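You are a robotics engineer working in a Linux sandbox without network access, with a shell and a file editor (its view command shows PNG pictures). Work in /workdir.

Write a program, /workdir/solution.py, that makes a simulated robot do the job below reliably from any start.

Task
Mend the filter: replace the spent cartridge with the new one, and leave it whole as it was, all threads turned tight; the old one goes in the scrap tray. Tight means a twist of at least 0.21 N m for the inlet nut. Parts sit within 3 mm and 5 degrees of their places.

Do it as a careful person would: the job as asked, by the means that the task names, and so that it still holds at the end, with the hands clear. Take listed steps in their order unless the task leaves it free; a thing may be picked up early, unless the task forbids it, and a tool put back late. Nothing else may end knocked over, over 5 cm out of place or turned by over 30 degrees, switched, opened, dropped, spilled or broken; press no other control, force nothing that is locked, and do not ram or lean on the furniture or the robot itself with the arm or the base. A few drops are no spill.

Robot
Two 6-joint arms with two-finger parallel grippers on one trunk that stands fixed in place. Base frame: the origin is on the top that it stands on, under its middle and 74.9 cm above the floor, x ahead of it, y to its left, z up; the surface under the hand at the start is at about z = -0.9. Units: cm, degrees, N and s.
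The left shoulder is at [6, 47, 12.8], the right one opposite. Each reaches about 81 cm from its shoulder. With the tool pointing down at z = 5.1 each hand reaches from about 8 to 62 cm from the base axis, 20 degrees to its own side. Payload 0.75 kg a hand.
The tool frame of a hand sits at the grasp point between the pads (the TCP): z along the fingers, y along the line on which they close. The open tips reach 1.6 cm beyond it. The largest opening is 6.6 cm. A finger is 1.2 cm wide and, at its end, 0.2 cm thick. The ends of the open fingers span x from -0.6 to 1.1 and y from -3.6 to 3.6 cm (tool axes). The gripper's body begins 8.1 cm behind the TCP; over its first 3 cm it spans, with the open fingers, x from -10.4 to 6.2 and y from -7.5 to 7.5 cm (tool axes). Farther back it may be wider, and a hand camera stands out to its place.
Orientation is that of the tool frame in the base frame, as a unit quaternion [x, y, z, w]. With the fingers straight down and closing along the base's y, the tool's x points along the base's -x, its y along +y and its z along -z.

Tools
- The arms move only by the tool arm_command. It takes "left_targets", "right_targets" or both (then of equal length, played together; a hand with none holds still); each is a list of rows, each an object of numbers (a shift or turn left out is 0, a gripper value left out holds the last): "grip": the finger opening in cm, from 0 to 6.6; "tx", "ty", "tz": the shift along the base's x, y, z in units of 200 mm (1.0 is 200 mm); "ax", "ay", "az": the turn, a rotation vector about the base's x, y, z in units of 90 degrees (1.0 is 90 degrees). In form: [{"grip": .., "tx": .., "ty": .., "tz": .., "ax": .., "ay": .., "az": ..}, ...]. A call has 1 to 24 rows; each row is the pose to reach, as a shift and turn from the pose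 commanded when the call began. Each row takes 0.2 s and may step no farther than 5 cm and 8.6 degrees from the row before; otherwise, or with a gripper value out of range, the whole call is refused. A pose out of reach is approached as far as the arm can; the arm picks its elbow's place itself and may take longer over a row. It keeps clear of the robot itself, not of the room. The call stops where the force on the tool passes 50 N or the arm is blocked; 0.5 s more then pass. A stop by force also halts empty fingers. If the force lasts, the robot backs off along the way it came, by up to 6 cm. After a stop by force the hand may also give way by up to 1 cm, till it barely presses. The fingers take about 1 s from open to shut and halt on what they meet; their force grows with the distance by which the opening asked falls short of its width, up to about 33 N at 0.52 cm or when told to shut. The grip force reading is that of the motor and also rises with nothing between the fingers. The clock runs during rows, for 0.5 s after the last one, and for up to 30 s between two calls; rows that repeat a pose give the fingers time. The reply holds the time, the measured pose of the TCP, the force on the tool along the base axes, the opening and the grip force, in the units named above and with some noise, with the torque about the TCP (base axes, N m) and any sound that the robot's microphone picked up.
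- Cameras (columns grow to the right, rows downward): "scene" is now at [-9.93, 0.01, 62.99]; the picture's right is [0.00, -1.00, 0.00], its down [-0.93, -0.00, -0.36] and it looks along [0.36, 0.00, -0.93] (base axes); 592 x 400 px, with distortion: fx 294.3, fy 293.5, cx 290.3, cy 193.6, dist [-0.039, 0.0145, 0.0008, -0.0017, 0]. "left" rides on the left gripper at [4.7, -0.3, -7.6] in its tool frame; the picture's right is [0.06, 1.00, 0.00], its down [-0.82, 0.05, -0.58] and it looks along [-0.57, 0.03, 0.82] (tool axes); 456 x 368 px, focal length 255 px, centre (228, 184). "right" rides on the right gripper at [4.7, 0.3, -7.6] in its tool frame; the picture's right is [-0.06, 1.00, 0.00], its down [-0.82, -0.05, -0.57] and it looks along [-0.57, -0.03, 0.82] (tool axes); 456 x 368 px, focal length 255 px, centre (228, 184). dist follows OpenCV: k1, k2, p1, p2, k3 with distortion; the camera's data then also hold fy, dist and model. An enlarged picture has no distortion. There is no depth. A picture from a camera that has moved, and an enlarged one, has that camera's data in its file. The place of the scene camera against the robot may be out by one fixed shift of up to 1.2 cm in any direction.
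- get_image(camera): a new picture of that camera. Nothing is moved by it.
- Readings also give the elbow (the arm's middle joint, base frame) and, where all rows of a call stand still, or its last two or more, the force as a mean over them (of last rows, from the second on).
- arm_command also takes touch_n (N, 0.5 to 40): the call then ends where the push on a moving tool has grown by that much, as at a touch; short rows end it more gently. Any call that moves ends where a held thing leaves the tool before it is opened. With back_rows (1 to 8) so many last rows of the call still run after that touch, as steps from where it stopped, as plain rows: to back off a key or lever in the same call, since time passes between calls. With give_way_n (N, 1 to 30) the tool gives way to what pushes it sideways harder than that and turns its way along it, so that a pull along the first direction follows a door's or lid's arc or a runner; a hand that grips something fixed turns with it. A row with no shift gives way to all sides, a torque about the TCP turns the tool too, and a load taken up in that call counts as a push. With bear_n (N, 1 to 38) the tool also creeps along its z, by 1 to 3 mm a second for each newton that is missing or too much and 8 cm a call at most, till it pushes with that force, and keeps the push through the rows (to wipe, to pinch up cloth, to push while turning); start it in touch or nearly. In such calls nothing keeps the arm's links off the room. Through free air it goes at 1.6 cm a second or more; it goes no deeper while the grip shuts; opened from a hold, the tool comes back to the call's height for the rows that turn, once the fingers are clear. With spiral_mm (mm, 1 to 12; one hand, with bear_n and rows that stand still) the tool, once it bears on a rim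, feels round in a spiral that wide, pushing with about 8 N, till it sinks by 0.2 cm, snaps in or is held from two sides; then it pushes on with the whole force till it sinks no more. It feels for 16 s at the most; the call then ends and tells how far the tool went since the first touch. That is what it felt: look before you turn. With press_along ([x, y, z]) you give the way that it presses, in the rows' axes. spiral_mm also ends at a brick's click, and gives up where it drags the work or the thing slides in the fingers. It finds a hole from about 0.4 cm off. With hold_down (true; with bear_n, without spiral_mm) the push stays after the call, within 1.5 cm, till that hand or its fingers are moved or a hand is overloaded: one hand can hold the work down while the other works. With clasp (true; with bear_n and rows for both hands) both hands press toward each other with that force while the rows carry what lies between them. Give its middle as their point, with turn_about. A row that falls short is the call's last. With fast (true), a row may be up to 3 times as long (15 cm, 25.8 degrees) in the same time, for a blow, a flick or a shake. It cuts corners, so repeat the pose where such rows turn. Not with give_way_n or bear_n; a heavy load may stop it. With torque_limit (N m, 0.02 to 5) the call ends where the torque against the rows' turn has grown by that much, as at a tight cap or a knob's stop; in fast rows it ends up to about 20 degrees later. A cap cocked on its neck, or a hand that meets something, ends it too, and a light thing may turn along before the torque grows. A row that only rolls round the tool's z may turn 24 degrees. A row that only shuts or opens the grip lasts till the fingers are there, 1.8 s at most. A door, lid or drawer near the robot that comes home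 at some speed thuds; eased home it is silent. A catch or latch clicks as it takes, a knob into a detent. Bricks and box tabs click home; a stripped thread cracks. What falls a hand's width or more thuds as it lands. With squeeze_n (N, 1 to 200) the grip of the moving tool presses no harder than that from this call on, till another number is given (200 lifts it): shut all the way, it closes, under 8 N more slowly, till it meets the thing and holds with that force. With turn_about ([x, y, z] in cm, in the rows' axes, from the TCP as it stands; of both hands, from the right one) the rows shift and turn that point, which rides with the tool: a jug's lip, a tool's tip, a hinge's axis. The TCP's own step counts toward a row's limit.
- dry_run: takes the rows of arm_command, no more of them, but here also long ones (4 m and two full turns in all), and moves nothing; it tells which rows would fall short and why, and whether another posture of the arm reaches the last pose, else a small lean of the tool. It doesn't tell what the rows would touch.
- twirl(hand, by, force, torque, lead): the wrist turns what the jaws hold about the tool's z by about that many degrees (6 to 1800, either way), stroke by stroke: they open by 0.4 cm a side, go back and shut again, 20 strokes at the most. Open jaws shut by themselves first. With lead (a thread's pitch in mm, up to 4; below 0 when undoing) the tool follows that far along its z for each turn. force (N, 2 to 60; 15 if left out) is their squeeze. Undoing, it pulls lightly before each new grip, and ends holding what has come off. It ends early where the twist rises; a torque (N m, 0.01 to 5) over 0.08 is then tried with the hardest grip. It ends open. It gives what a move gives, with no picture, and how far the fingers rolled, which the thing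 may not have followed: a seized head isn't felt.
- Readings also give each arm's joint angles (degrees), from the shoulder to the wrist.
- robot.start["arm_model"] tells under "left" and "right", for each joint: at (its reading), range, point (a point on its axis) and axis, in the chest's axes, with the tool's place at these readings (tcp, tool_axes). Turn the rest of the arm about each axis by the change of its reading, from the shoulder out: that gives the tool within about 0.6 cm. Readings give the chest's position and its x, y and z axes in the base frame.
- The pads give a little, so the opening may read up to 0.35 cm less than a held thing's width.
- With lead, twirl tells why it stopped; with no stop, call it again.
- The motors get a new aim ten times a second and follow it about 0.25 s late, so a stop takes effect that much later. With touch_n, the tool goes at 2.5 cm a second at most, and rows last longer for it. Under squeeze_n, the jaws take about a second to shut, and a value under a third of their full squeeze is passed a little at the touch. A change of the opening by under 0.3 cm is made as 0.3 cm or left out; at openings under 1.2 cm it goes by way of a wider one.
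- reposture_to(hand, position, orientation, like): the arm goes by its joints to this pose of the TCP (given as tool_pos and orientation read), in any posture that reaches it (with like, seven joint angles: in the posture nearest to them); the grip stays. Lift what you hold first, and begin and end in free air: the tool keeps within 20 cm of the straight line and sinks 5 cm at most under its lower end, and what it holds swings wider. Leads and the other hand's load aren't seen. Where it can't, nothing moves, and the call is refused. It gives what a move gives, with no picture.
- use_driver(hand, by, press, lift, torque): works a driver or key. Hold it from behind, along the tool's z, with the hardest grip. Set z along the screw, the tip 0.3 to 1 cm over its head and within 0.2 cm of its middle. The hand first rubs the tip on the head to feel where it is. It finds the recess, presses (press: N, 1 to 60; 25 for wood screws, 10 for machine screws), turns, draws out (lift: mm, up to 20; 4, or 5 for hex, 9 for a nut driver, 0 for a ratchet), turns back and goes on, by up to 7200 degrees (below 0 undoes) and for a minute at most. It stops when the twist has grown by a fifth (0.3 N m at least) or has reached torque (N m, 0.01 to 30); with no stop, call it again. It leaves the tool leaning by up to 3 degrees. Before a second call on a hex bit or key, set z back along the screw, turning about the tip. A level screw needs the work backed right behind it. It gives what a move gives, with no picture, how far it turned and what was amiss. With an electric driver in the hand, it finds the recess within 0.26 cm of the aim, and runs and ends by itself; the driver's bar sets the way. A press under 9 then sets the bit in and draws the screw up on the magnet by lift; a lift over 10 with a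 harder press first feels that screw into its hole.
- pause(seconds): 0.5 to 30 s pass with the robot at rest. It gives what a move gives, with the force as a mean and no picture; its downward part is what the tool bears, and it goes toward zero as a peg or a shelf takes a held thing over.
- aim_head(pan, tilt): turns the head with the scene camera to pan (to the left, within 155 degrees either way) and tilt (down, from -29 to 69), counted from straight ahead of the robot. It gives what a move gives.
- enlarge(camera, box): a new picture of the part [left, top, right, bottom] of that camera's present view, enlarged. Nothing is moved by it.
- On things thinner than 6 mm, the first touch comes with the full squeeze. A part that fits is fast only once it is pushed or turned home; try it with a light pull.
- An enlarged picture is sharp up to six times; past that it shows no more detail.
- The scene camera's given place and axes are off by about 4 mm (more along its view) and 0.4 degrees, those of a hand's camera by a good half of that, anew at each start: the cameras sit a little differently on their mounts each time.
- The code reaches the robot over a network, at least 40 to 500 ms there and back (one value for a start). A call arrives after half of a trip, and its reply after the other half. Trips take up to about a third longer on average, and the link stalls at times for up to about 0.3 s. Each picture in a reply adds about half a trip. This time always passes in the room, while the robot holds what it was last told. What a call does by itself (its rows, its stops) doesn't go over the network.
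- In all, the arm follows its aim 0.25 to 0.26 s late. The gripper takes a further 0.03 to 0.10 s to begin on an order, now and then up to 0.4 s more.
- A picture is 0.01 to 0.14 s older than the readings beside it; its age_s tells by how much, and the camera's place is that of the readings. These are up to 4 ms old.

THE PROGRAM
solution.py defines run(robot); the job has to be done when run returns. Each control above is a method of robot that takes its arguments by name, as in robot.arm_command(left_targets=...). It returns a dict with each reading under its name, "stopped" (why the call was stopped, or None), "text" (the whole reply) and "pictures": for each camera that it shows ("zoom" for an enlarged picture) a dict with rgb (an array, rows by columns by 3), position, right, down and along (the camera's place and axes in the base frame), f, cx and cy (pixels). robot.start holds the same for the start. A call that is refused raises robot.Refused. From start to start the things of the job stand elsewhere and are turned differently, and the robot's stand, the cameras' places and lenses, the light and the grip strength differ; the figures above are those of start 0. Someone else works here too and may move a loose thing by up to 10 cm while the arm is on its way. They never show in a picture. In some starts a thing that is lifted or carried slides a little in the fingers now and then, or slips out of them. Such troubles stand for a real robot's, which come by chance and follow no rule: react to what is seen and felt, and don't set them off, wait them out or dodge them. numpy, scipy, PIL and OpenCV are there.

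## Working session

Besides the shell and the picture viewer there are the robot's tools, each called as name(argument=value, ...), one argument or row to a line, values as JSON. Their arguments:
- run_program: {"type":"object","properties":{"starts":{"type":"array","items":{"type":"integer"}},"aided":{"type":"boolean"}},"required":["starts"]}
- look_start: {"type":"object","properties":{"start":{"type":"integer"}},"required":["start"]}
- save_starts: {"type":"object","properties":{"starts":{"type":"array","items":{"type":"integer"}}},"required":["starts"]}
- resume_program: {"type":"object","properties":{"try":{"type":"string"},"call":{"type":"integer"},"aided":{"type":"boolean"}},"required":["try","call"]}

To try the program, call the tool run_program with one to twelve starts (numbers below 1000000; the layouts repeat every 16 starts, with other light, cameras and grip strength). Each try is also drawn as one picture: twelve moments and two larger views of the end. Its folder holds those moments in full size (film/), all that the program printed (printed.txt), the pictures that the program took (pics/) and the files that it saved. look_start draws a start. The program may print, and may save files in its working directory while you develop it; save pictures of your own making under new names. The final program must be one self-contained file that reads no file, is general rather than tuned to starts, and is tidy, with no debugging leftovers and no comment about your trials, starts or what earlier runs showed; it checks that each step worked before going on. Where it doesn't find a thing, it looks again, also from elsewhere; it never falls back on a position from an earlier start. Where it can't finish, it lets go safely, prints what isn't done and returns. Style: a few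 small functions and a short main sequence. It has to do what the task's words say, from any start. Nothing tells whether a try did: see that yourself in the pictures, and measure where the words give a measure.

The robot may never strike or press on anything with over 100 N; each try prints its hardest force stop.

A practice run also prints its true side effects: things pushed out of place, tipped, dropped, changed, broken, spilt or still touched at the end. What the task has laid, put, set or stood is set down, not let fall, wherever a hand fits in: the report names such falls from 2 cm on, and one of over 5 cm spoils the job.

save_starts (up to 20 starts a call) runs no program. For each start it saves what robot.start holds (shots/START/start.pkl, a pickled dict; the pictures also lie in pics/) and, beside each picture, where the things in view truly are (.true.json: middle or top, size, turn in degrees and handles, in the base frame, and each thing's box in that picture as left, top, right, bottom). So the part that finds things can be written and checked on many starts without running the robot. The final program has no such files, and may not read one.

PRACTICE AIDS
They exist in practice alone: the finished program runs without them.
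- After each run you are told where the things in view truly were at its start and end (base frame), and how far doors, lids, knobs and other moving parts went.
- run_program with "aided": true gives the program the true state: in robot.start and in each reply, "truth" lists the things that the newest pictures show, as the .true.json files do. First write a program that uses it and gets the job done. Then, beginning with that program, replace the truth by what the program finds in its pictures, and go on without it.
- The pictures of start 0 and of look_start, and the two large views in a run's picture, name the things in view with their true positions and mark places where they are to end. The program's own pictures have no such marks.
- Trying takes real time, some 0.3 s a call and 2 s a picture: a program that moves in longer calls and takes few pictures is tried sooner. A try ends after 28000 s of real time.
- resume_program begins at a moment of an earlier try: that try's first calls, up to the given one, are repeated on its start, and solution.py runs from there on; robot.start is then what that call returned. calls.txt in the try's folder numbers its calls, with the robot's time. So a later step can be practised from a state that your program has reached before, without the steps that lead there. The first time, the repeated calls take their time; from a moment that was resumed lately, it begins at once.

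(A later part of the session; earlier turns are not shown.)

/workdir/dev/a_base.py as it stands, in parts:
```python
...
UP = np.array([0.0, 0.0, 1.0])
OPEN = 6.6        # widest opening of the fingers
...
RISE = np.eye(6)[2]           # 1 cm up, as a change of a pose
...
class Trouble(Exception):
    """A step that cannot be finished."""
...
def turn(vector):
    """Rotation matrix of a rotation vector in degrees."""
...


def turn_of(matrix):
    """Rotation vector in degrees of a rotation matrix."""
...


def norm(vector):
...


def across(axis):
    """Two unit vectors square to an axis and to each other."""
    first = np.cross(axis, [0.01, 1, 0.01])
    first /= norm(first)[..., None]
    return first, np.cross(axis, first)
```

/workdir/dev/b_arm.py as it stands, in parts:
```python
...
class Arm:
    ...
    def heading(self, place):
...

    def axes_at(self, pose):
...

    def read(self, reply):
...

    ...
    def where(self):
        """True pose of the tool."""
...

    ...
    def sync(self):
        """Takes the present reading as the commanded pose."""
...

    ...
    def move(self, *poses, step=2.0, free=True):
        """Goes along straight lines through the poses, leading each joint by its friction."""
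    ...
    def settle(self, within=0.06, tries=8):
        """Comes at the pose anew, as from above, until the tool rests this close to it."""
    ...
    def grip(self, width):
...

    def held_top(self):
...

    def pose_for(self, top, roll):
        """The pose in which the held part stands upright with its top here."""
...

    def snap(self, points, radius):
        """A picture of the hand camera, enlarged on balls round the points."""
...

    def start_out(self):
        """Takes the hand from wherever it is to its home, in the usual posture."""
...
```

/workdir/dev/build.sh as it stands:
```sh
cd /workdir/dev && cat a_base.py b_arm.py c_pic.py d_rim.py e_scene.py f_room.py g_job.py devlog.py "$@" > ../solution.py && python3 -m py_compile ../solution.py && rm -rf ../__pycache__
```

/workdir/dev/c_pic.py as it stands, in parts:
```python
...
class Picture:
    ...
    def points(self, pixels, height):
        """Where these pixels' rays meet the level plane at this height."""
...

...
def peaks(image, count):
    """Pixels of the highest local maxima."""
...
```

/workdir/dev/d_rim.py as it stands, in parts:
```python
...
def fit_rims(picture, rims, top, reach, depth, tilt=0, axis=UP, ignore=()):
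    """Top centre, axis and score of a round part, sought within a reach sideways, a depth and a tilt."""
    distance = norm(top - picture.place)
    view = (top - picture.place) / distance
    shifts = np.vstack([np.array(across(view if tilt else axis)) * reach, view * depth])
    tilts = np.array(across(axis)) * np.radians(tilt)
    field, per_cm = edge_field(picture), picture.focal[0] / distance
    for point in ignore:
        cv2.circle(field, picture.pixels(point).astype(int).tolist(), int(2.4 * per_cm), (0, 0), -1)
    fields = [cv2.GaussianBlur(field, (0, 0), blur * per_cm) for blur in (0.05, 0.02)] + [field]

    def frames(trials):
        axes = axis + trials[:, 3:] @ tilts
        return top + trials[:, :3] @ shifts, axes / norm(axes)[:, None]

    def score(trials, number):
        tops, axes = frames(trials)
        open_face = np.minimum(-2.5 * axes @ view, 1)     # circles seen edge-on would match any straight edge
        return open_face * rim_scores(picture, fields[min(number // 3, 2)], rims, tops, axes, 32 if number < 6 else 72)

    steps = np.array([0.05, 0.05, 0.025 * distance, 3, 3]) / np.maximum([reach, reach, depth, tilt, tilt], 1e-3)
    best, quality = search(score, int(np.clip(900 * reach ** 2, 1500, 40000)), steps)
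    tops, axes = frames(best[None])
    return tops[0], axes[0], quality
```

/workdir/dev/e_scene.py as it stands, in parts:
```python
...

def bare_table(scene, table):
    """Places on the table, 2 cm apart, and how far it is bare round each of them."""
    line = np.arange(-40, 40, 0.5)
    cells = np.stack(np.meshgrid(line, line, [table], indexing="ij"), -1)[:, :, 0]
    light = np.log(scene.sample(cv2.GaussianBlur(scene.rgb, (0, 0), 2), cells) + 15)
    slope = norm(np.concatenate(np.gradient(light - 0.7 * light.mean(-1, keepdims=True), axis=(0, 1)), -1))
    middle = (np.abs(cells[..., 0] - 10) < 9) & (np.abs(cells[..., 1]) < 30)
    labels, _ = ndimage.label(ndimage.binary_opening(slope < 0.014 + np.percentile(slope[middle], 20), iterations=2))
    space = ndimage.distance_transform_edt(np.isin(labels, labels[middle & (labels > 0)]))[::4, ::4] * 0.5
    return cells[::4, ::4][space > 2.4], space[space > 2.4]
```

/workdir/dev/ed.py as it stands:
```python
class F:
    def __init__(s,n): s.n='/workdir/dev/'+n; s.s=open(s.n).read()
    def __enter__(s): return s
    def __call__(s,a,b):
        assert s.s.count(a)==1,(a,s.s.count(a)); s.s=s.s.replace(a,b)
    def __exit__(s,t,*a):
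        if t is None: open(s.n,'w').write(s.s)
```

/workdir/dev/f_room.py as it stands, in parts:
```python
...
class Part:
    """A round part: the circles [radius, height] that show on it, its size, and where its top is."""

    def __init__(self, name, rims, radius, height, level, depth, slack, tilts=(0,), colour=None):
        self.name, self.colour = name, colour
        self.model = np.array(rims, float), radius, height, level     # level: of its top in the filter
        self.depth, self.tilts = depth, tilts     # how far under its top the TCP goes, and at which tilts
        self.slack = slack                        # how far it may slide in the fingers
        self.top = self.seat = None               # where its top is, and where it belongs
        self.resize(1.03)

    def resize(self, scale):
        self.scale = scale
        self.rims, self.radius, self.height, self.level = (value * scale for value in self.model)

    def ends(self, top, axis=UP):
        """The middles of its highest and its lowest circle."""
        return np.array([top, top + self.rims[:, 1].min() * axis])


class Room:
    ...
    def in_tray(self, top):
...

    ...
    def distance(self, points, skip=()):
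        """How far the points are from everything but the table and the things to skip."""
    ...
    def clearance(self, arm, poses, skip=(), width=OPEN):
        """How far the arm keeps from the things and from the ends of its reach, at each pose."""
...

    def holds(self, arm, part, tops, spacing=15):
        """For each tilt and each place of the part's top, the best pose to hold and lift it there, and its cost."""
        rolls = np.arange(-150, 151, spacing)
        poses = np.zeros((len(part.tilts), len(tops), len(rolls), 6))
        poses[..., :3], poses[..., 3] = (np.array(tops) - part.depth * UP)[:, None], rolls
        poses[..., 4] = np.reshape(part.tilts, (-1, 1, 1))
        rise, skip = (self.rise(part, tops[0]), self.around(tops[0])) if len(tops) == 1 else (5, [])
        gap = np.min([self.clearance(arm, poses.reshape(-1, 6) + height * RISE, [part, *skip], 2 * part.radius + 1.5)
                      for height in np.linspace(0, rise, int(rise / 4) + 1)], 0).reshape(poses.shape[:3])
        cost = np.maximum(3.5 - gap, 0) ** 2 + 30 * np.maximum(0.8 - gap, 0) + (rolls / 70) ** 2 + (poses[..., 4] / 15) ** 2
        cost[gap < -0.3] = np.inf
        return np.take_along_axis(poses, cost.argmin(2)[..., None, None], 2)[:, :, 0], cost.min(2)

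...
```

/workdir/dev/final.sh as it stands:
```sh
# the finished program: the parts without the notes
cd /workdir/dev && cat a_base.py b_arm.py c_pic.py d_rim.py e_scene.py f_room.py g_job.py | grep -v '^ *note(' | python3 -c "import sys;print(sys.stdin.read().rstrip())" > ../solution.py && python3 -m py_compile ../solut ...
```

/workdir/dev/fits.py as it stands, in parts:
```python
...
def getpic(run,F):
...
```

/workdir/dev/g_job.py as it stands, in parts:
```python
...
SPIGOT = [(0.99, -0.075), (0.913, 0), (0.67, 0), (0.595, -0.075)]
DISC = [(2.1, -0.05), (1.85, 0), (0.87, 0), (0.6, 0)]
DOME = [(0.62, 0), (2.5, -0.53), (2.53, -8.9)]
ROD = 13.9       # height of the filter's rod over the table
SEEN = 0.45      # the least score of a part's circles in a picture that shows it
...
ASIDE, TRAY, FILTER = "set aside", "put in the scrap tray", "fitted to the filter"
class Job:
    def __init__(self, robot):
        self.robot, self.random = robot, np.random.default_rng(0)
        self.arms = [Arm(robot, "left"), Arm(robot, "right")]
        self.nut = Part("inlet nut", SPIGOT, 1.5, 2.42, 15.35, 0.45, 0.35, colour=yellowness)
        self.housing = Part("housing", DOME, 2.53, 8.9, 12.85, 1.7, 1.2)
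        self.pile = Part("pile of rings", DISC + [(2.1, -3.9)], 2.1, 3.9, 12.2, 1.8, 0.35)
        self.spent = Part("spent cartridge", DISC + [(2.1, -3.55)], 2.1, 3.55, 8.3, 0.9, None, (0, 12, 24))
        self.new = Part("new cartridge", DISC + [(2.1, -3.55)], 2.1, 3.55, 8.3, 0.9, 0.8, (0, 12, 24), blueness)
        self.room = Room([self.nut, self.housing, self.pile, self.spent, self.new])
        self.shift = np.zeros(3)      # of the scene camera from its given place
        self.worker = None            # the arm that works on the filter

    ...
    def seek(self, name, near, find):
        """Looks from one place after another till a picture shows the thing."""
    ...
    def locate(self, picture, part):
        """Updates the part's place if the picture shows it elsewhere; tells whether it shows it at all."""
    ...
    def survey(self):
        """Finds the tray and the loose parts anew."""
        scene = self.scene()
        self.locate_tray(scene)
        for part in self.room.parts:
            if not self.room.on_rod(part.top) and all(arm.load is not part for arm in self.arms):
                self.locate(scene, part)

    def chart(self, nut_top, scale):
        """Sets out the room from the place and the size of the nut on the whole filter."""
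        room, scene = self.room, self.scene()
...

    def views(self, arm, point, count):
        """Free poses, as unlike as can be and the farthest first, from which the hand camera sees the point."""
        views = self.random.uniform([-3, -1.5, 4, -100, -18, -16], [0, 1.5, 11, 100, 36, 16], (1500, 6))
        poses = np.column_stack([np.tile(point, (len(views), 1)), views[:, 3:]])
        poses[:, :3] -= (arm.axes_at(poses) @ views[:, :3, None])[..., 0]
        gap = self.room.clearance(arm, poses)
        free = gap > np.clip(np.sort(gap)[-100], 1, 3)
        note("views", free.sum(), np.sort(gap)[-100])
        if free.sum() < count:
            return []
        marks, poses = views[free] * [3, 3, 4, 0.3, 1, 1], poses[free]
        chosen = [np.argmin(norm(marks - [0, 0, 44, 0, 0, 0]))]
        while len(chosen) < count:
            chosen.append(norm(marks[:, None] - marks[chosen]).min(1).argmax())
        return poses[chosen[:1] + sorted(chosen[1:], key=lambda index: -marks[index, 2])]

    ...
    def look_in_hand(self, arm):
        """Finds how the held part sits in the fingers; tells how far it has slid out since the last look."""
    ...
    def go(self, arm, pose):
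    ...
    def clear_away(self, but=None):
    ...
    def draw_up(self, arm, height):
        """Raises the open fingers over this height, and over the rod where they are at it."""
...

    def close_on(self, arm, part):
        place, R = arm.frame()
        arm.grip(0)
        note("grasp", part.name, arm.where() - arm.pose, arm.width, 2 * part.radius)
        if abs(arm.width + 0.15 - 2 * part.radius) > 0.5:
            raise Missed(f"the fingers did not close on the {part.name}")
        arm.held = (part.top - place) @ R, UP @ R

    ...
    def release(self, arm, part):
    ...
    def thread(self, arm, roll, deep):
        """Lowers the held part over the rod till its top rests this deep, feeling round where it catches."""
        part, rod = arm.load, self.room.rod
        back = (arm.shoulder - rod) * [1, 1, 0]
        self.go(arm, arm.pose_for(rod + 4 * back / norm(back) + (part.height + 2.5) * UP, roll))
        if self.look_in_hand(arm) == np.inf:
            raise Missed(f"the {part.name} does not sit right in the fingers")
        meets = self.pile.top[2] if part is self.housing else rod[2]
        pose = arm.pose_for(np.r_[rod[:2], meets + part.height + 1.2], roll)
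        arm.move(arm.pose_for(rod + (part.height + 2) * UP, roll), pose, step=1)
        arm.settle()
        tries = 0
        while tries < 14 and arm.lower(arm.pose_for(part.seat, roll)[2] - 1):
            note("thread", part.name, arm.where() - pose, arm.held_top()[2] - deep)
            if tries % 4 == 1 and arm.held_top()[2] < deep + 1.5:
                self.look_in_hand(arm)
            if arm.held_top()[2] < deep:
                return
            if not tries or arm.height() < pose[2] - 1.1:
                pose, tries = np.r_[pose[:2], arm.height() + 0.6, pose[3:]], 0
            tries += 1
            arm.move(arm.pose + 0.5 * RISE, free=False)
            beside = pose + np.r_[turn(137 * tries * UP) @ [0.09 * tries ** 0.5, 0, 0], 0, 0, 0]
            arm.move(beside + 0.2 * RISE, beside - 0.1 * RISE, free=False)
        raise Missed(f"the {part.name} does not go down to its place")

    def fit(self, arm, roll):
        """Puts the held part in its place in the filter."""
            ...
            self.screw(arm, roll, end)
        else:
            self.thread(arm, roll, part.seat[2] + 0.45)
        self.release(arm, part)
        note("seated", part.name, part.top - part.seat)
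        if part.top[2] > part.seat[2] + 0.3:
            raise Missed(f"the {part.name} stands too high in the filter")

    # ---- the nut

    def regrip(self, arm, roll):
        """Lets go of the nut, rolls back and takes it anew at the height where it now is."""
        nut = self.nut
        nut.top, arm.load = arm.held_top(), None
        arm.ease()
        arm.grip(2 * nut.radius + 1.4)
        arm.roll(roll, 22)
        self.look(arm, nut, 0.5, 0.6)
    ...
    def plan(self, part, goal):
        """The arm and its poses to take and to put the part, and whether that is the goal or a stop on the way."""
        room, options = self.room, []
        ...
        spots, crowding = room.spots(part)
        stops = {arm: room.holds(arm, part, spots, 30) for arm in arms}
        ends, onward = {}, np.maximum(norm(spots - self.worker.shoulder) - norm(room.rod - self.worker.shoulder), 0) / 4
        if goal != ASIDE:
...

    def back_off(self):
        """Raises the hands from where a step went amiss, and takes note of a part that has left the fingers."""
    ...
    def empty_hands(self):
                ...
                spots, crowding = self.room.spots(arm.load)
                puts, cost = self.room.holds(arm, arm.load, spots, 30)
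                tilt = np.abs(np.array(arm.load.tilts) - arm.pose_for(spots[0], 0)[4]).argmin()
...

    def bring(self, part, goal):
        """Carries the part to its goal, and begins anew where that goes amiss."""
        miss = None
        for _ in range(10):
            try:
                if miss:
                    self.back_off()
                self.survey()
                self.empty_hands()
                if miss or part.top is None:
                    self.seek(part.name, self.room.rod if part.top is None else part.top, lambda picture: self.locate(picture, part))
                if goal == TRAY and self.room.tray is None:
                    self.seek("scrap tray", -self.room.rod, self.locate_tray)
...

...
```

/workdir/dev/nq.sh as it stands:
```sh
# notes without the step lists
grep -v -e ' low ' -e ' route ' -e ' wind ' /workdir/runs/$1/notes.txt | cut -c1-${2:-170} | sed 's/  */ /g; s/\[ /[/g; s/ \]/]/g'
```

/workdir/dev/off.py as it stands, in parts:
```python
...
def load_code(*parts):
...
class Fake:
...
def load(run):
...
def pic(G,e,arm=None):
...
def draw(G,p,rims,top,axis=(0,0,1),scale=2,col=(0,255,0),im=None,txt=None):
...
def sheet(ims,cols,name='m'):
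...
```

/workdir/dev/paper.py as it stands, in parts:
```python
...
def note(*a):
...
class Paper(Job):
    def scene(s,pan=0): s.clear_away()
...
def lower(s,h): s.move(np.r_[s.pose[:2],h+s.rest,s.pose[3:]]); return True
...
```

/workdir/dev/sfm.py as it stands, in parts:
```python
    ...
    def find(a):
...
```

View /workdir/pics/m.png

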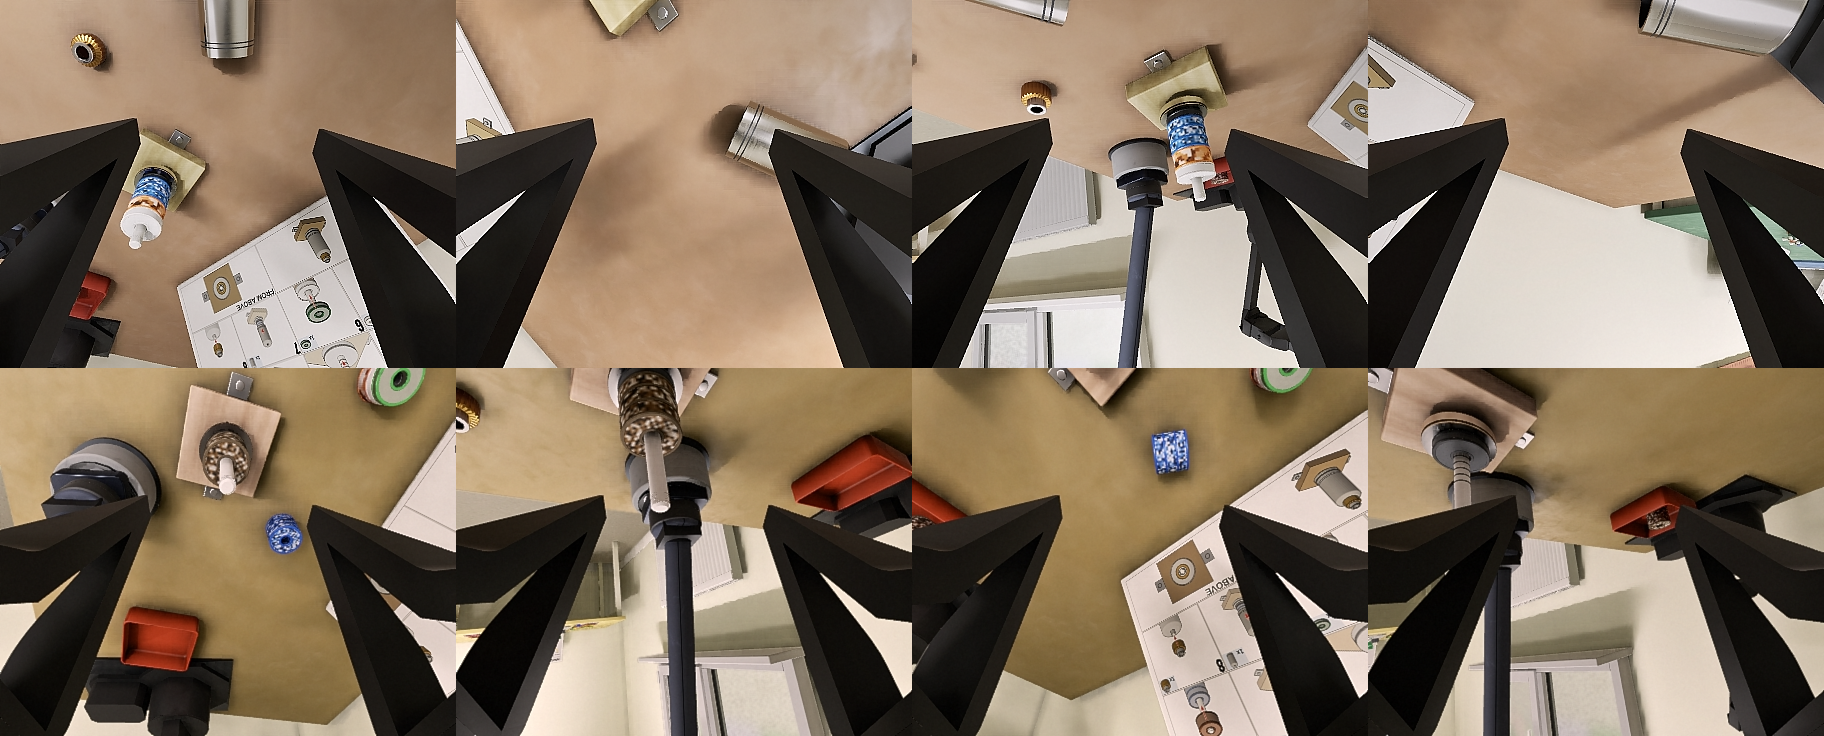

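```bash
cd /workdir/dev; cat > t19.py <<'E'
from off import *
G=load_code('a_base','b_arm','c_pic','d_rim','e_scene'); globals().update(G)
def change(before,now):
    old,new=(np.sqrt(cv2.GaussianBlur(p.rgb,(0,0),0.8)+4) for p in (before,now))
    near=np.ones((3,3))
    return norm(np.maximum(np.maximum(new-cv2.dilate(old,near),cv2.erode(old,near)-new)-0.3,0))
ims=[]
for run,call in (('027_start34',841),('036_start93',305),('036_start95',543),('036_start86',118)):
    start,log,out=load(run); sc=[e for e in out if e['kind']=='scene' and abs(e['data']['along'][1])<.1]
    b=pic(G,[e for e in sc if e['i']<call][-1])
    for e in [e for e in sc if e['i']>call][:1]+sc[:1]:
        n=pic(G,e); c=cv2.GaussianBlur(change(b,n),(0,0),5); px=peaks(c,4)
        print(run,e['i'],turn_of(n.axes@b.axes.T),[(n.points(p,1.5)[0,:2].round(1).tolist(),round(float(c[p[1],p[0]]),2)) for p in px])
        if e['i']>call: ims+=[n.rgb.astype(np.uint8),np.dstack([np.clip(change(b,n)*60,0,255).astype(np.uint8)]*3)]
sheet(ims[:6],2)
E
python3 t19.py
```

```text
027_start34 847 [0. 0. 0.] [([6.0, 17.0], 4.67), ([-1.5, 17.5], 3.23), ([79.7, 86.9], 0.61), ([72.1, 87.9], 0.57)]
027_start34 7 [0.   0.05 0.12] [([9.0, -6.9], 4.46), ([17.7, 13.8], 3.89), ([-1.6, 17.5], 3.3), ([67.5, -91.0], 3.14)]
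036_start93 311 [0. 0. 0.] [([72.4, 81.2], 7.0), ([24.2, -1.1], 4.47), ([20.4, -6.2], 2.94), ([11.2, 60.2], 0.01)]
036_start93 7 [ 0.    0.03 -0.14] [([62.8, -81.9], 8.13), ([72.8, -81.2], 6.83), ([21.5, 16.3], 4.85), ([18.0, 5.6], 3.95)]
036_start95 549 [0. 0. 0.] [([20.6, 23.0], 4.99), ([15.5, 35.2], 4.83), ([18.3, 27.5], 3.9), ([81.7, 103.3], 0.05)]
036_start95 6 [ 0.    0.   -0.01] [([20.3, 23.2], 5.86), ([21.2, 11.3], 5.18), ([25.1, 9.9], 5.13), ([91.8, 93.6], 3.19)]
036_start86 125 [0. 0. 0.] [([19.3, 15.9], 4.02), ([57.3, 75.7], 0.01), ([7.4, -35.7], 0.0), ([10.1, 53.8], 0.0)]
036_start86 6 [0. 0. 0.] [([72.3, 80.7], 4.8), ([18.1, 17.9], 0.01), ([7.4, -35.7], 0.0), ([5.7, 36.2], 0.0)]
```

View /workdir/pics/m.png

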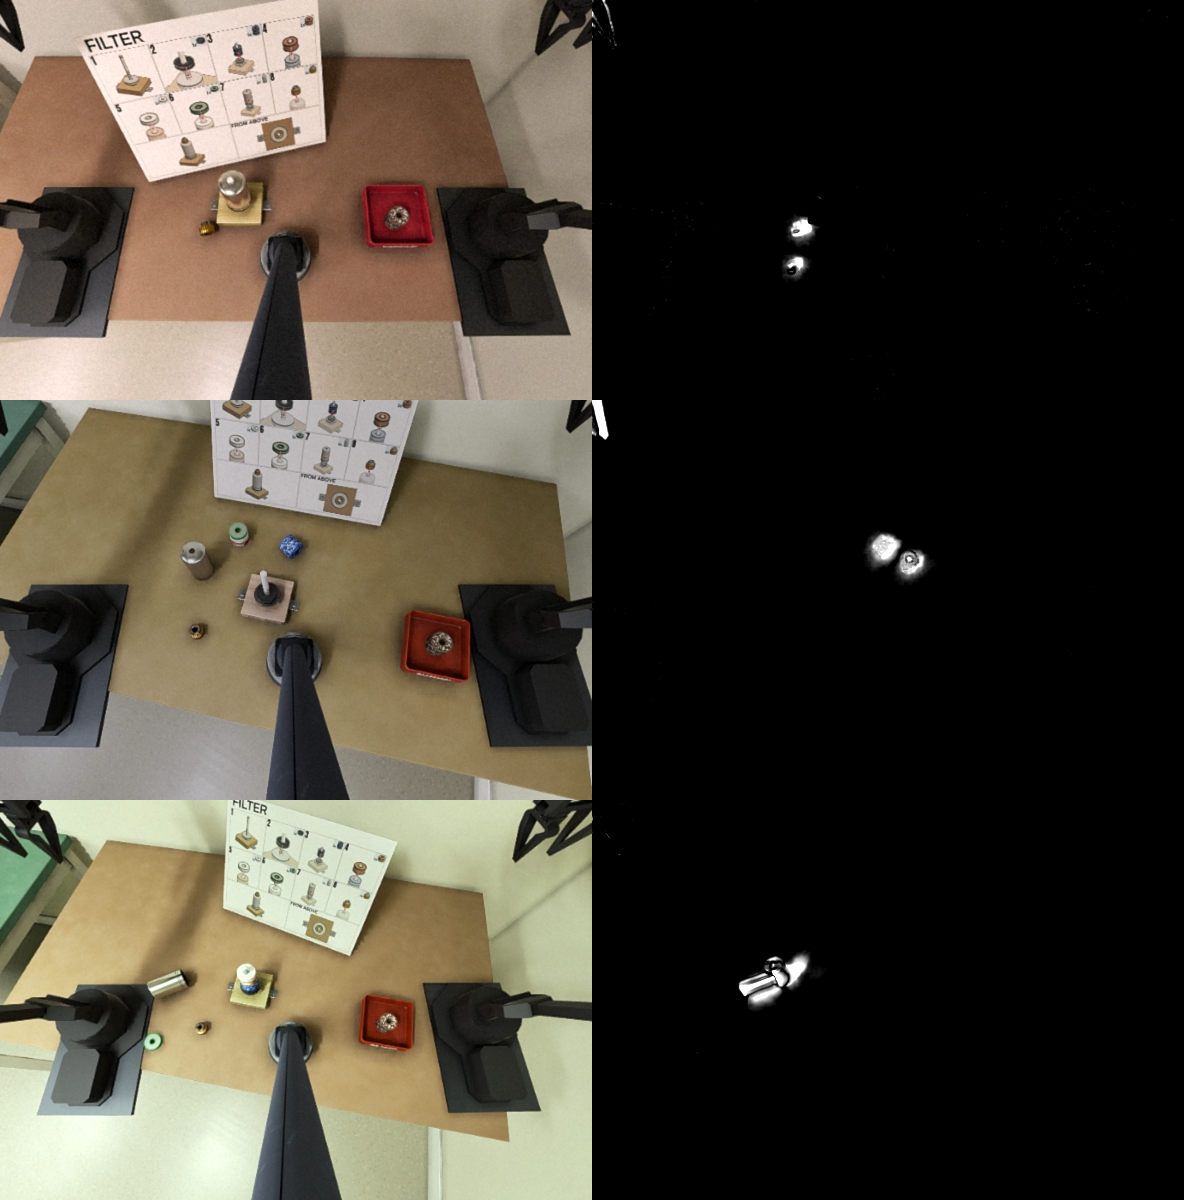

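```bash
cd /workdir/dev; python3 - <<'E'
from ed import F
with F('e_scene.py') as rep:
    rep('''def bare_table(scene, table):''','''def newcomers(before, scene, height):
    """Places at this height where something shows that was not there before, the largest first."""
    old, new = (np.sqrt(cv2.GaussianBlur(picture.rgb, (0, 0), 0.8) + 4) for picture in (before, scene))
    near = np.ones((3, 3))
    change = norm(np.maximum(np.maximum(new - cv2.dilate(old, near), cv2.erode(old, near) - new), 0))
    sharp = norm(cv2.morphologyEx(new, cv2.MORPH_GRADIENT, near))
    blobs = ndimage.binary_closing((change > 1) & (sharp > 2), iterations=4)
    _, _, sizes, pixels = cv2.connectedComponentsWithStats(blobs.astype(np.uint8))
    places = scene.points(pixels, height)
    return [places[i] for i in np.argsort(-sizes[:, 4]) if i and sizes[i, 4] > 30 and norm(places[i]) < 55]


def bare_table(scene, table):''')
E
cat > t19.py <<'E'
from off import *
G=load_code('a_base','b_arm','c_pic','d_rim','e_scene'); globals().update(G)
for run,call in (('027_start34',841),('036_start93',305),('036_start95',543),('036_start95',500),('036_start86',118)):
    start,log,out=load(run); sc=[e for e in out if e['kind']=='scene' and abs(e['data']['along'][1])<.1]
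    b=pic(G,[e for e in sc if e['i']<call][-1])
    for e in [e for e in sc if e['i']>call][:2]:
        print(run,e['i'],[p[:2] for p in newcomers(b,pic(G,e),2)])
E
python3 t19.py
```

```text
027_start34 847 [array([ 5.93, 17.28])]
027_start34 852 [array([ 5.95, 17.28])]
036_start93 311 [array([25.01, -0.43])]
036_start93 320 [array([25.03, -0.38])]
036_start95 549 [array([16.62, 30.06])]
036_start95 555 [array([16.61, 30.05])]
036_start95 518 [array([ 1.51, 32.18]), array([20.  , 11.48])]
036_start95 535 [array([ 1.52, 32.19]), array([19.93, 11.46])]
036_start86 125 [array([18.89, 16.  ])]
036_start86 133 [array([18.88, 16.02])]
```

```bash
cd /workdir/dev; python3 - <<'E'
from ed import F
with F('a_base.py') as rep:
    rep("[0.01, 1, 0.01]","[0, 1, 1]")
with F('d_rim.py') as rep:
    rep("across(view if tilt else axis)","across(view if tilt else UP)")
    rep('''    return tops[0], axes[0], quality

''','''    return tops[0], axes[0], quality


def fit_fallen(picture, part, foot):
    """Top centre, axis and score of a part near this place on the table, whichever way it lies."""
    ends = [(foot + part.height * UP, UP)]
    ends += [(foot + part.radius * UP + part.height / 2 * turn(yaw * UP)[0], turn(yaw * UP)[0]) for yaw in range(0, 360, 20)]
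    fits = [(*fit_rims(picture, rims, end, 2.8, 0.6, 0, axis), rims) for end, axis in ends for rims in (part.rims, part.base)
            if axis[2] or axis @ (picture.place - end) > 0.35 * norm(picture.place - end)]
    end, axis, _, rims = max(fits, key=lambda fit: fit[2])
    end, axis, quality = fit_rims(picture, rims, end, 0.5, 0.8, 15, axis)
    return (end, axis, quality) if rims is part.rims else (end - part.height * axis, -axis, quality)

''')
with F('f_room.py') as rep:
    rep('''    """A round part: the circles [radius, height] that show on it, its size, and where its top is."""

    def __init__(self, name, rims, radius, height, level, depth, slack, tilts=(0,), colour=None):
        self.name, self.colour = name, colour
        self.model = np.array(rims, float), radius, height, level     # level: of its top in the filter
''','''    """A round part: the circles [radius, height] that show from its top and from its base, its size and place."""

    def __init__(self, name, rims, base, radius, height, level, depth, slack, tilts=(0,), colour=None):
        self.name, self.colour = name, colour
        self.model = np.array(rims), np.array(base), radius, height, level     # level: of its top in the filter
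''')
    rep("self.rims, self.radius, self.height, self.level =","self.rims, self.base, self.radius, self.height, self.level =")
    rep('''    def holds(self, arm, part, tops, spacing=15):
        """For each tilt and each place of the part's top, the best pose to hold and lift it there, and its cost."""
        rolls = np.arange(-150, 151, spacing)
        poses = np.zeros((len(part.tilts), len(tops), len(rolls), 6))
        poses[..., :3], poses[..., 3] = (np.array(tops) - part.depth * UP)[:, None], rolls
        poses[..., 4] = np.reshape(part.tilts, (-1, 1, 1))
''','''    def holds(self, arm, part, tops, tilts=None, rolls=None):
        """For each tilt and each place of the part's top, the best pose to hold and lift it there, and its cost."""
        tilts, rolls = tilts or part.tilts, np.array(rolls or range(-150, 151, 15 if len(tops) == 1 else 30))
        poses = np.zeros((len(tilts), len(tops), len(rolls), 6))
        poses[..., :3], poses[..., 3] = (np.array(tops) - part.depth * UP)[:, None], rolls
        poses[..., 4] = np.reshape(tilts, (-1, 1, 1))
''')
    rep("cost[gap < -0.3] = np.inf","cost[(gap < -0.3) | (np.abs(rolls) > 150)] = np.inf")
with F('g_job.py') as rep:
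    rep('''DISC = [(2.1, -0.05), (1.85, 0), (0.87, 0), (0.6, 0)]
DOME = [(0.62, 0), (2.5, -0.53), (2.53, -8.9)]
''','''BORE = [(1.45, 0), (0.55, 0)]
DOME = [(0.62, 0), (2.5, -0.53), (2.53, -8.9)]
MOUTH = [(2.53, 0), (2.3, 0), (2.5, -8.4)]
PILE = [(2.1, -0.05), (1.85, 0), (0.87, 0), (0.6, 0), (2.1, -3.9)]
DRUM = [(2.1, -0.05), (1.85, 0), (0.87, 0), (0.6, 0), (2.1, -3.55)]
''')
    rep('SPIGOT, 1.5','SPIGOT, BORE, 1.5'); rep('DOME, 2.53','DOME, MOUTH, 2.53')
    rep('DISC + [(2.1, -3.9)]','PILE, PILE')
    rep('"spent cartridge", DISC + [(2.1, -3.55)]','"spent cartridge", DRUM, DRUM')
    rep('"new cartridge", DISC + [(2.1, -3.55)]','"new cartridge", DRUM, DRUM')
    rep("room.holds(arm, part, spots, 30)","room.holds(arm, part, spots)")
    rep("holds(arm, arm.load, spots, 30)","holds(arm, arm.load, spots)")
    rep('''        while tries < 14 and arm.lower(''','''        while tries < 20 and arm.lower(''')
    rep('''            if tries % 4 == 1 and arm.held_top()[2] < deep + 1.5:
                self.look_in_hand(arm)
''','''            if tries % 4 == 1:
                self.look_in_hand(arm)
                pose = arm.pose_for(np.r_[rod[:2], arm.held_top()[2] + 0.6], roll)
''')
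    rep("[0.09 * tries ** 0.5, 0, 0]","[0.09 * (tries % 10) ** 0.5, 0, 0]")
    rep('''    # ---- the nut
''','''    # ---- a part that has fallen

    def find_fallen(self, part, before):
        """Top and axis of the part, from close looks at whatever is new on the table; None if it is not there."""
        room = self.room
        for place in newcomers(before, self.scene(), room.table + part.radius)[:3]:
            foot = place - part.radius * UP
            arm = min(self.arms, key=lambda arm: (not arm.calibrated, norm(arm.shoulder - place)))
            if room.distance(place, [part, "tray"]) > -1:
                guess, part.top, fits = part.top, foot + part.height * UP, [(None, None, 0)]
                for pose in self.views(arm, place, 5):
                    self.go(arm, pose)
                    fits.append(fit_fallen(arm.snap(place[None], part.height / 2 + 4), part, foot))
                    note("fallen", part.name, place, *fits[-1])
                top, axis, quality = max(fits, key=lambda fit: fit[2])
                if quality > 1.5 * SEEN:
                    return top, axis
                part.top = guess
        return None

    def plan_turn(self, part, top, axis):
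        """The arm and its poses to give a fallen part a quarter turn, or to lay it where there is room for that."""
        room, options = self.room, []
        middle, yaw = top - (part.depth + 0.9) * axis, np.degrees(np.arctan2(axis[1], axis[0]))
        spots, crowding = room.spots(part)
        for arm in (arm for arm in self.arms if arm.calibrated):
            for side, first, last in ((180, 50, -40), (0, -40, 50), (180, 0, 0), (0, 0, 0)):
                roll = (yaw + side - arm.heading(middle) + 180) % 360 - 180
                place = middle - 1.2 * arm.axes_at(np.r_[middle, roll, first, 0])[:, 2]
                picks, cost = room.holds(arm, part, [place + part.depth * UP], [first], [roll])
                puts, costs = room.holds(arm, part, spots, [last])
                costs = cost[0] + costs[0] + crowding + 50 * (first == last)
                options.append((costs.min(), arm, picks[0, 0], puts[0, costs.argmin()]))
        cost, arm, pick, put = min(options, key=lambda option: option[0])
        if cost == np.inf:
            raise Trouble(f"no hand can get at the fallen {part.name}")
        rest = part.height - part.depth - 0.9 if put[4] and axis[2] > -0.7 else part.radius
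        put[2] = room.table + rest + 1.2 * np.cos(np.radians(put[4]))
        note("plan turn", part.name, np.array([option[0] for option in options]), arm.name, pick, put)
        return arm, pick, put

    def stand_up(self, part, top, axis):
        """Takes a fallen part with a slanted hand, and sets it down with the hand slanted the other way."""
        if axis[2] > 0.7 or part is self.spent and self.room.in_tray(top):
            part.top = top
            return
        arm, pick, put = self.plan_turn(part, top, axis)
        above = (part.height / 2 + 4) * RISE
        self.clear_away(but=arm)
        self.go(arm, pick + above)
        arm.move(pick, step=1.5)
        arm.settle(0.15)
        part.top = top
        self.close_on(arm, part, axis)
        arm.load, part.top = part, None
        arm.move(pick + above, step=1)
        self.go(arm, put + above)
        arm.move(put + 1.5 * RISE, step=1.5)
        arm.lower(put[2] - 1)
        note("stood", arm.where() - put)
        self.release(arm, part)

    # ---- the nut
''')
    rep("def close_on(self, arm, part):","def close_on(self, arm, part, axis=UP):")
    rep("(part.top - place) @ R, UP @ R","(part.top - place) @ R, axis @ R")
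    rep('''        miss = None
        for _ in range(10):
            try:
                if miss:
                    self.back_off()
                self.survey()
                self.empty_hands()
                if miss or part.top is None:
                    self.seek(part.name, self.room.rod if part.top is None else part.top, lambda picture: self.locate(picture, part))
''','''        miss = before = None
        for _ in range(10):
            try:
                if miss:
                    self.back_off()
                scene = self.survey()
                before = before or scene
                self.empty_hands()
                if miss or part.top is None:
                    self.find(part, before)
''')
    rep('''    def bring(self, part, goal):''','''    def find(self, part, before):
        """Finds the part anew, and stands it up if it has fallen since the picture from before."""
        if self.locate(self.scene(), part):
            return
        fallen = self.find_fallen(part, before)
        if fallen:
            self.stand_up(part, *fallen)
        else:
            self.seek(part.name, self.room.rod if part.top is None else part.top, lambda picture: self.locate(picture, part))

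    def bring(self, part, goal):''')
    rep('''        """Finds the tray and the loose parts anew."""''','''        """Finds the tray and the loose parts anew; gives the picture."""''')
    rep('''                self.locate(scene, part)

''','''                self.locate(scene, part)
        return scene

''')
E
cat > x_lay.py <<'E'


def lay(job, part, first, last, roll):
    """dev: takes the standing part with a slanted hand and lays it down"""
    arm, room = job.worker, job.room
    job.clear_away(but=arm)
    middle = part.top - (part.depth + 0.9) * UP
    picks, cost = room.holds(arm, part, [part.top], [first])
    pick = picks[0, 0]; pick[:3] = middle - 1.2 * arm.axes_at(pick)[:, 2]
    spots, crowding = room.spots(part)
    puts, costs = room.holds(arm, part, spots, [last], [roll])
    put = puts[0, (costs[0] + crowding).argmin()]; put[2] = room.table + part.radius + 1.2 * np.cos(np.radians(last))
    note("LAY", part.name, pick, put, cost, costs.min())
    above = (part.height / 2 + 4) * RISE
    job.go(arm, pick + above); arm.move(pick, step=1.5); arm.settle(0.15); job.close_on(arm, part)
    arm.load, part.top = part, None
    arm.move(pick + above, step=1); job.go(arm, put + above); arm.move(put + 1.5 * RISE, step=1.5); arm.lower(put[2] - 1)
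    part.top, arm.load = np.r_[arm.held_top()[:2], room.table + part.height], None
    arm.grip(OPEN); job.draw_up(arm, part.top[2])

def _run(robot):
    job = Job(robot)
    for arm in job.arms:
        arm.start_out()
    job.seek("filter", None, job.locate_filter)
    job.survey()
    for part, rolls in ((job.new, (40,)), (job.nut, (30, -70)), (job.housing, (-30, 60))):
        if part is not job.new:
            job.bring(part, ASIDE)
        for k, roll in enumerate(rolls):
            before = job.survey()
            lay(job, part, *((-40, 50), (50, -40))[k], roll)
            for _ in range(3):
                try:
                    job.find(part, before)
                    break
                except Missed as e:
                    note("MISSED", e); job.back_off()
E
sh build.sh x_lay.py
```

```text
(no output)
```

run_program(
  starts=[109],
  aided=true,
)

```text
start 109: the program ran to its end; ended at 413 s after 240 calls; force stops 0; side effects: none; picture: runs/037_start109/film.png
truly, at the start (base frame, cm): new cartridge middle [21.3, -5.0, 1.2], turned -69.0 degrees; filter housing middle [13.2, 5.4, 7.8], turned -102.0 degrees; inlet nut middle [13.2, 5.4, 13.5], turned -5.0 degrees; scrap top [2.9, -28.1, -0.1], turned -102.0 degrees; leaflet middle [45.1, -2.5, 12.3], turned -102.0 degrees; scrap tray middle [2.9, -28.1, 1.2], turned -102.0 degrees
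truly, at the end (base frame, cm): new cartridge middle [5.9, 20.1, 1.5], turned -179.0 degrees; filter housing middle [13.2, 5.4, 7.8], turned -102.0 degrees; inlet nut middle [13.2, 5.4, 13.5], turned -5.0 degrees; scrap top [2.9, -28.1, -0.1], turned -102.0 degrees; leaflet middle [45.1, -2.5, 12.3], turned -102.0 degrees
<run_path>.Trouble: the new cartridge is nowhere to be seen
```

```bash
cd /workdir/dev; sh nq.sh 037_start109 200 | sed -n '/LAY/,$p' | grep -v spot | head -24;  python3 fits.py 037_start109 9999 2>/dev/null; python3 - <<'E'
from fits import *
run='037_start109'
ims=[draw(G,getpic(run,F),F['rims'],F['out'][0],F['out'][1],1,txt=f"{F['call']} {F['out'][2]:.2f}") for F in fits(run) if F['args'][2]==15]
if ims: sheet(ims[:8],4)
E
```

```text
[47] LAY new cartridge [21.66 -4.66 2.01 120. -40. 0.] [6. 20. 2.23 40. 50. 0.] [[10.43]] 11.44
[51] grasp new cartridge [-0.13 0.03 -0.24 0.45 0.15 -0.4] 4.05 4.17
[73] views 941 6.81
[75] fallen new cartridge [6.7 18.58 1.45] [6.85 19.83 3.24] [0.19 -0.2 0.96] 0.42
[77] fallen new cartridge [6.7 18.58 1.45] [5.77 21.09 1.32] [-0.67 0.74 0.05] 0.59
[80] fallen new cartridge [6.7 18.58 1.45] [6.8 19.77 2.74] [0.24 -0.12 0.96] 0.40
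[82] fallen new cartridge [6.7 18.58 1.45] [7.6 18.46 1.4] [0.65 -0.76 0.01] 1.06
[85] fallen new cartridge [6.7 18.58 1.45] [6.74 19.99 1.77] [0. 0.12 0.99] 0.38
[85] plan turn new cartridge [inf inf 55.66 52.11] left [6.44 19.83 2.59 39.49 0. 0.] [6. 20. 2.65 0. 0. 0.]
[88] grasp new cartridge [-0.06 -0.06 -0.04 -0.33 0.05 -0.27] 3.93 4.17
[98] stood [0.03 -0.11 -0.14 -0.12 0.19 0.21]
[102] look new cartridge [6.27 18.74 1.72] [0.15 0.64 0.37] 0.37
[102] MISSED the new cartridge is not where it was
[113] views 945 6.76
[115] fallen new cartridge [6.29 18.57 1.45] [6.35 19.45 3.04] [0.01 -0.25 0.97] 0.41
[117] fallen new cartridge [6.29 18.57 1.45] [5.98 21.3 1.44] [0. 1. 0.02] 1.17
[119] fallen new cartridge [6.29 18.57 1.45] [5.98 19.53 1.73] [0.99 -0.16 0.04] 0.33
[122] fallen new cartridge [6.29 18.57 1.45] [5.98 18.4 3.3] [-0.09 -0.07 0.99] 0.37
[124] fallen new cartridge [6.29 18.57 1.45] [3.35 19.75 2.28] [-0.92 -0.39 0.1] 0.40
[124] plan turn new cartridge [inf inf 51.64 inf] left [5.97 19.5 2.62 -0.23 0. 0.] [6. 20. 2.65 0. 0. 0.]
[127] grasp new cartridge [0.08 0.18 -0.16 -0.44 -0.38 -0.18] 3.93 4.17
[137] stood [-0.11 -0.06 -0.19 0.18 -0.08 -0.19]
[141] look new cartridge [5.57 20.63 2.07] [-0.23 -0.99 0.76] 0.26
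[141] MISSED the new cartridge is not where it was
```

View /workdir/pics/m.png

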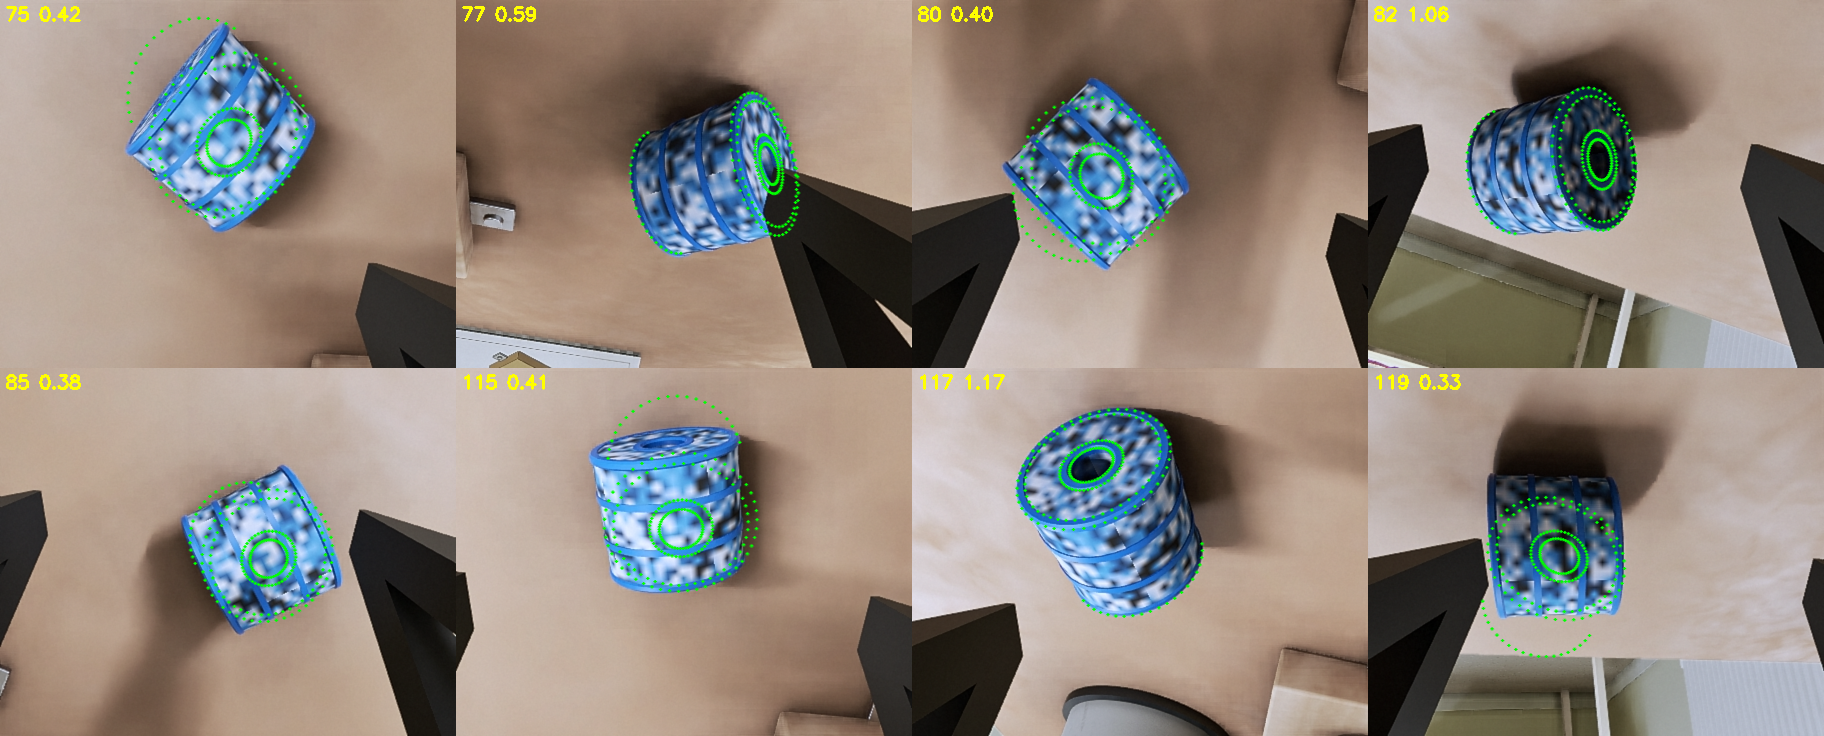

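```bash
cd /workdir/dev; python3 - <<'E'
from ed import F
with F('g_job.py') as rep:
    rep("def views(self, arm, point, count):","def views(self, arm, point, count, least_tilt=-18):")
    rep("-100, -18, -16]","-100, least_tilt, -16]")
    rep('''                guess, part.top, fits = part.top, foot + part.height * UP, [(None, None, 0)]
                for pose in self.views(arm, place, 5):
''','''                guess, part.top, fits = part.top, foot + part.height * UP, [(None, None, 0)]
                for pose in self.views(arm, place, 7, 12):
''')
    rep('''            for side, first, last in ((180, 50, -40), (0, -40, 50), (180, 0, 0), (0, 0, 0)):
''','''            for side, first, last in ((180, 50, -40), (0, -40, 50), (180, 0, 50), (0, 0, -40)):
''')
    rep("50 * (first == last)","50 * (first == 0)")
    rep('''        rest = part.height''','''        put[4] *= pick[4] != 0
        rest = part.height''')
E
cat > t20.py <<'E'
from paper import *
job=Job(Fake(st)); room=job.room; arm=job.arms[0]
room.rod=np.array([60,0,13]); room.leaflet=(np.array([80,0,0]),np.array([1,0,0]),21)
rolls=np.arange(-150,151,15)
for t in (50,-40,0):
  print('tilt',t)
  for d in (15,20,25,30,35,40,45,50,55,60):
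    poses=np.array([[6,47-d,2,r,t,0] for r in rolls],float); gap=room.clearance(arm,poses)
    line=''
    for p,g in zip(poses,gap):
        if g<-.3: line+='   .'; continue
        arm.read(st); arm.sync(); LOG.clear()
        try: arm.move(arm.home); arm.move(p+6*RISE,p); line+=' %2d'%min(g,9)+('!' if LOG else ' ')
        except Trouble: line+='   T'
    print(d,line)
E
python3 t20.py
```

```text
tilt 50
15   3   2   1   1   0    .   .   .   .   .   .   .   .   .   .   .  0   1   1   2   3 
20   4   4   4   4   4   2   0   0    .   .   .   .   .  0   0   2   4   4   4   4   4 
25   4   4   4   4   4   4   4   3   1    .   .   .  1   3   4   4   4   4   4   4   2 
30   2   3   4   4   4   4   4   4   4   2   1   2   4   4   4   4   4   2   2   1    .
35    .  1   2   3   3   4   4   4   4   4   3   4   4   3   2   1   0    .   .   .   .
40    .   .   .   .  0   0   1   2   2   1   0   0    .   .   .   .   .   .   .   .   .
45    .   .   .   .   .  0   0    .   .   .   .   .   .   .   .   .   .   .   .   .   .
50    .   .  0   0    .   .   .   .   .   .   .   .   .   .   .   .   .   .   .   .   .
55    .   .   .   .  0   0   0    .   .   .   .   .   .   .   .   .   .   .   .   .   .
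60    .   .   .   .   .  3   3   1   0    .   .   .   .   .   .   .   .   .   .   .   .
tilt -40
15    .   .   .   .  0   1   2   2   3   4   4   4   3   2   2   1   0    .   .   .   .
20    .  0   0   2   4   4   4   4   4   4   4   4   4   4   4   4   4   2   0   0    .
25   2   4   4   4   4   4   4   4   1   0   1   4   4   4   4   4   4   4   4   4   2 
30   4   4   4   4   4   3   3    .   .   .   .  1   3   4   4   4   4   4   4   4   4 
35   3   3   2   1   0    .   .   .   .   .   .   .   .  0   2   3   3   4   4   4   3 
40    .   .   .   .   .   .   .   .   .   .   .   .   .   .   .  0   0   1   1   2   2 
45    .   .   .   .   .   .   .   .   .   .   .   .   .   .   .   .   .  0   0    .   .
50    .   .   .   .   .   .   .   .   .   .   .   .   .   .  0   0    .   .   .   .   .
55    .   .   .   .   .   .   .   .   .   .   .   .   .   .   .   .  0   0   0    .   .
60    .   .   .   .   .   .   .   .   .   .   .   .   .   .   .   .   .  2   3   1   0 
tilt 0
15    .   .   .   .   .   .   .  0   0   0    .  0   0   0    .   .   .   .   .   .   .
20   1   3   3   3   2   3   3   3   3   3   3   3   3   3   3   3   2   3   3   3   1 
25   3   3   3   3   3   3   3   3   3   3   3   3   3   3   3   3   3   3   3   3   3 
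30   3   3   3   3   3   3   3   3   3   3   3   3   3   3   3   3   3   3   3   3   3 
35   2   2   2   2   2   2   2   1   0   1   2   3   2   2   2   2   2   2   3   3   3 
40    .   .   .   .  0   0    .   .   .  0   0    .   .   .   .   .  0   0   0   0   0 
45    .   .   .   .   .   .   .   .   .   .   .   .   .   .   .   .   .   .   .   .   .
50    .   .   .   .   .   .   .   .   .   .   .   .   .   .   .   .   .   .   .   .   .
55    .   .   .  0   0   0    .   .  0   0   0   0   0   0   0   0   0   0    .   .  0 
60    .   .   .   .   .   .   .   .   .   .   .   .   .   .   .   .   .   .   .   .   .
```

```bash
cd /workdir/dev; python3 - <<'E'
from ed import F
with F('x_lay.py') as rep:
    rep('''job.back_off()
''','''job.back_off()
                except Trouble as e:
                    note("TROUBLE", e); job.back_off(); break
''')
    rep("    job.survey()\n    for part","    job.survey()\n    job.sightings = lambda near: []\n    for part")
E
sh build.sh x_lay.py
```

```text
(no output)
```

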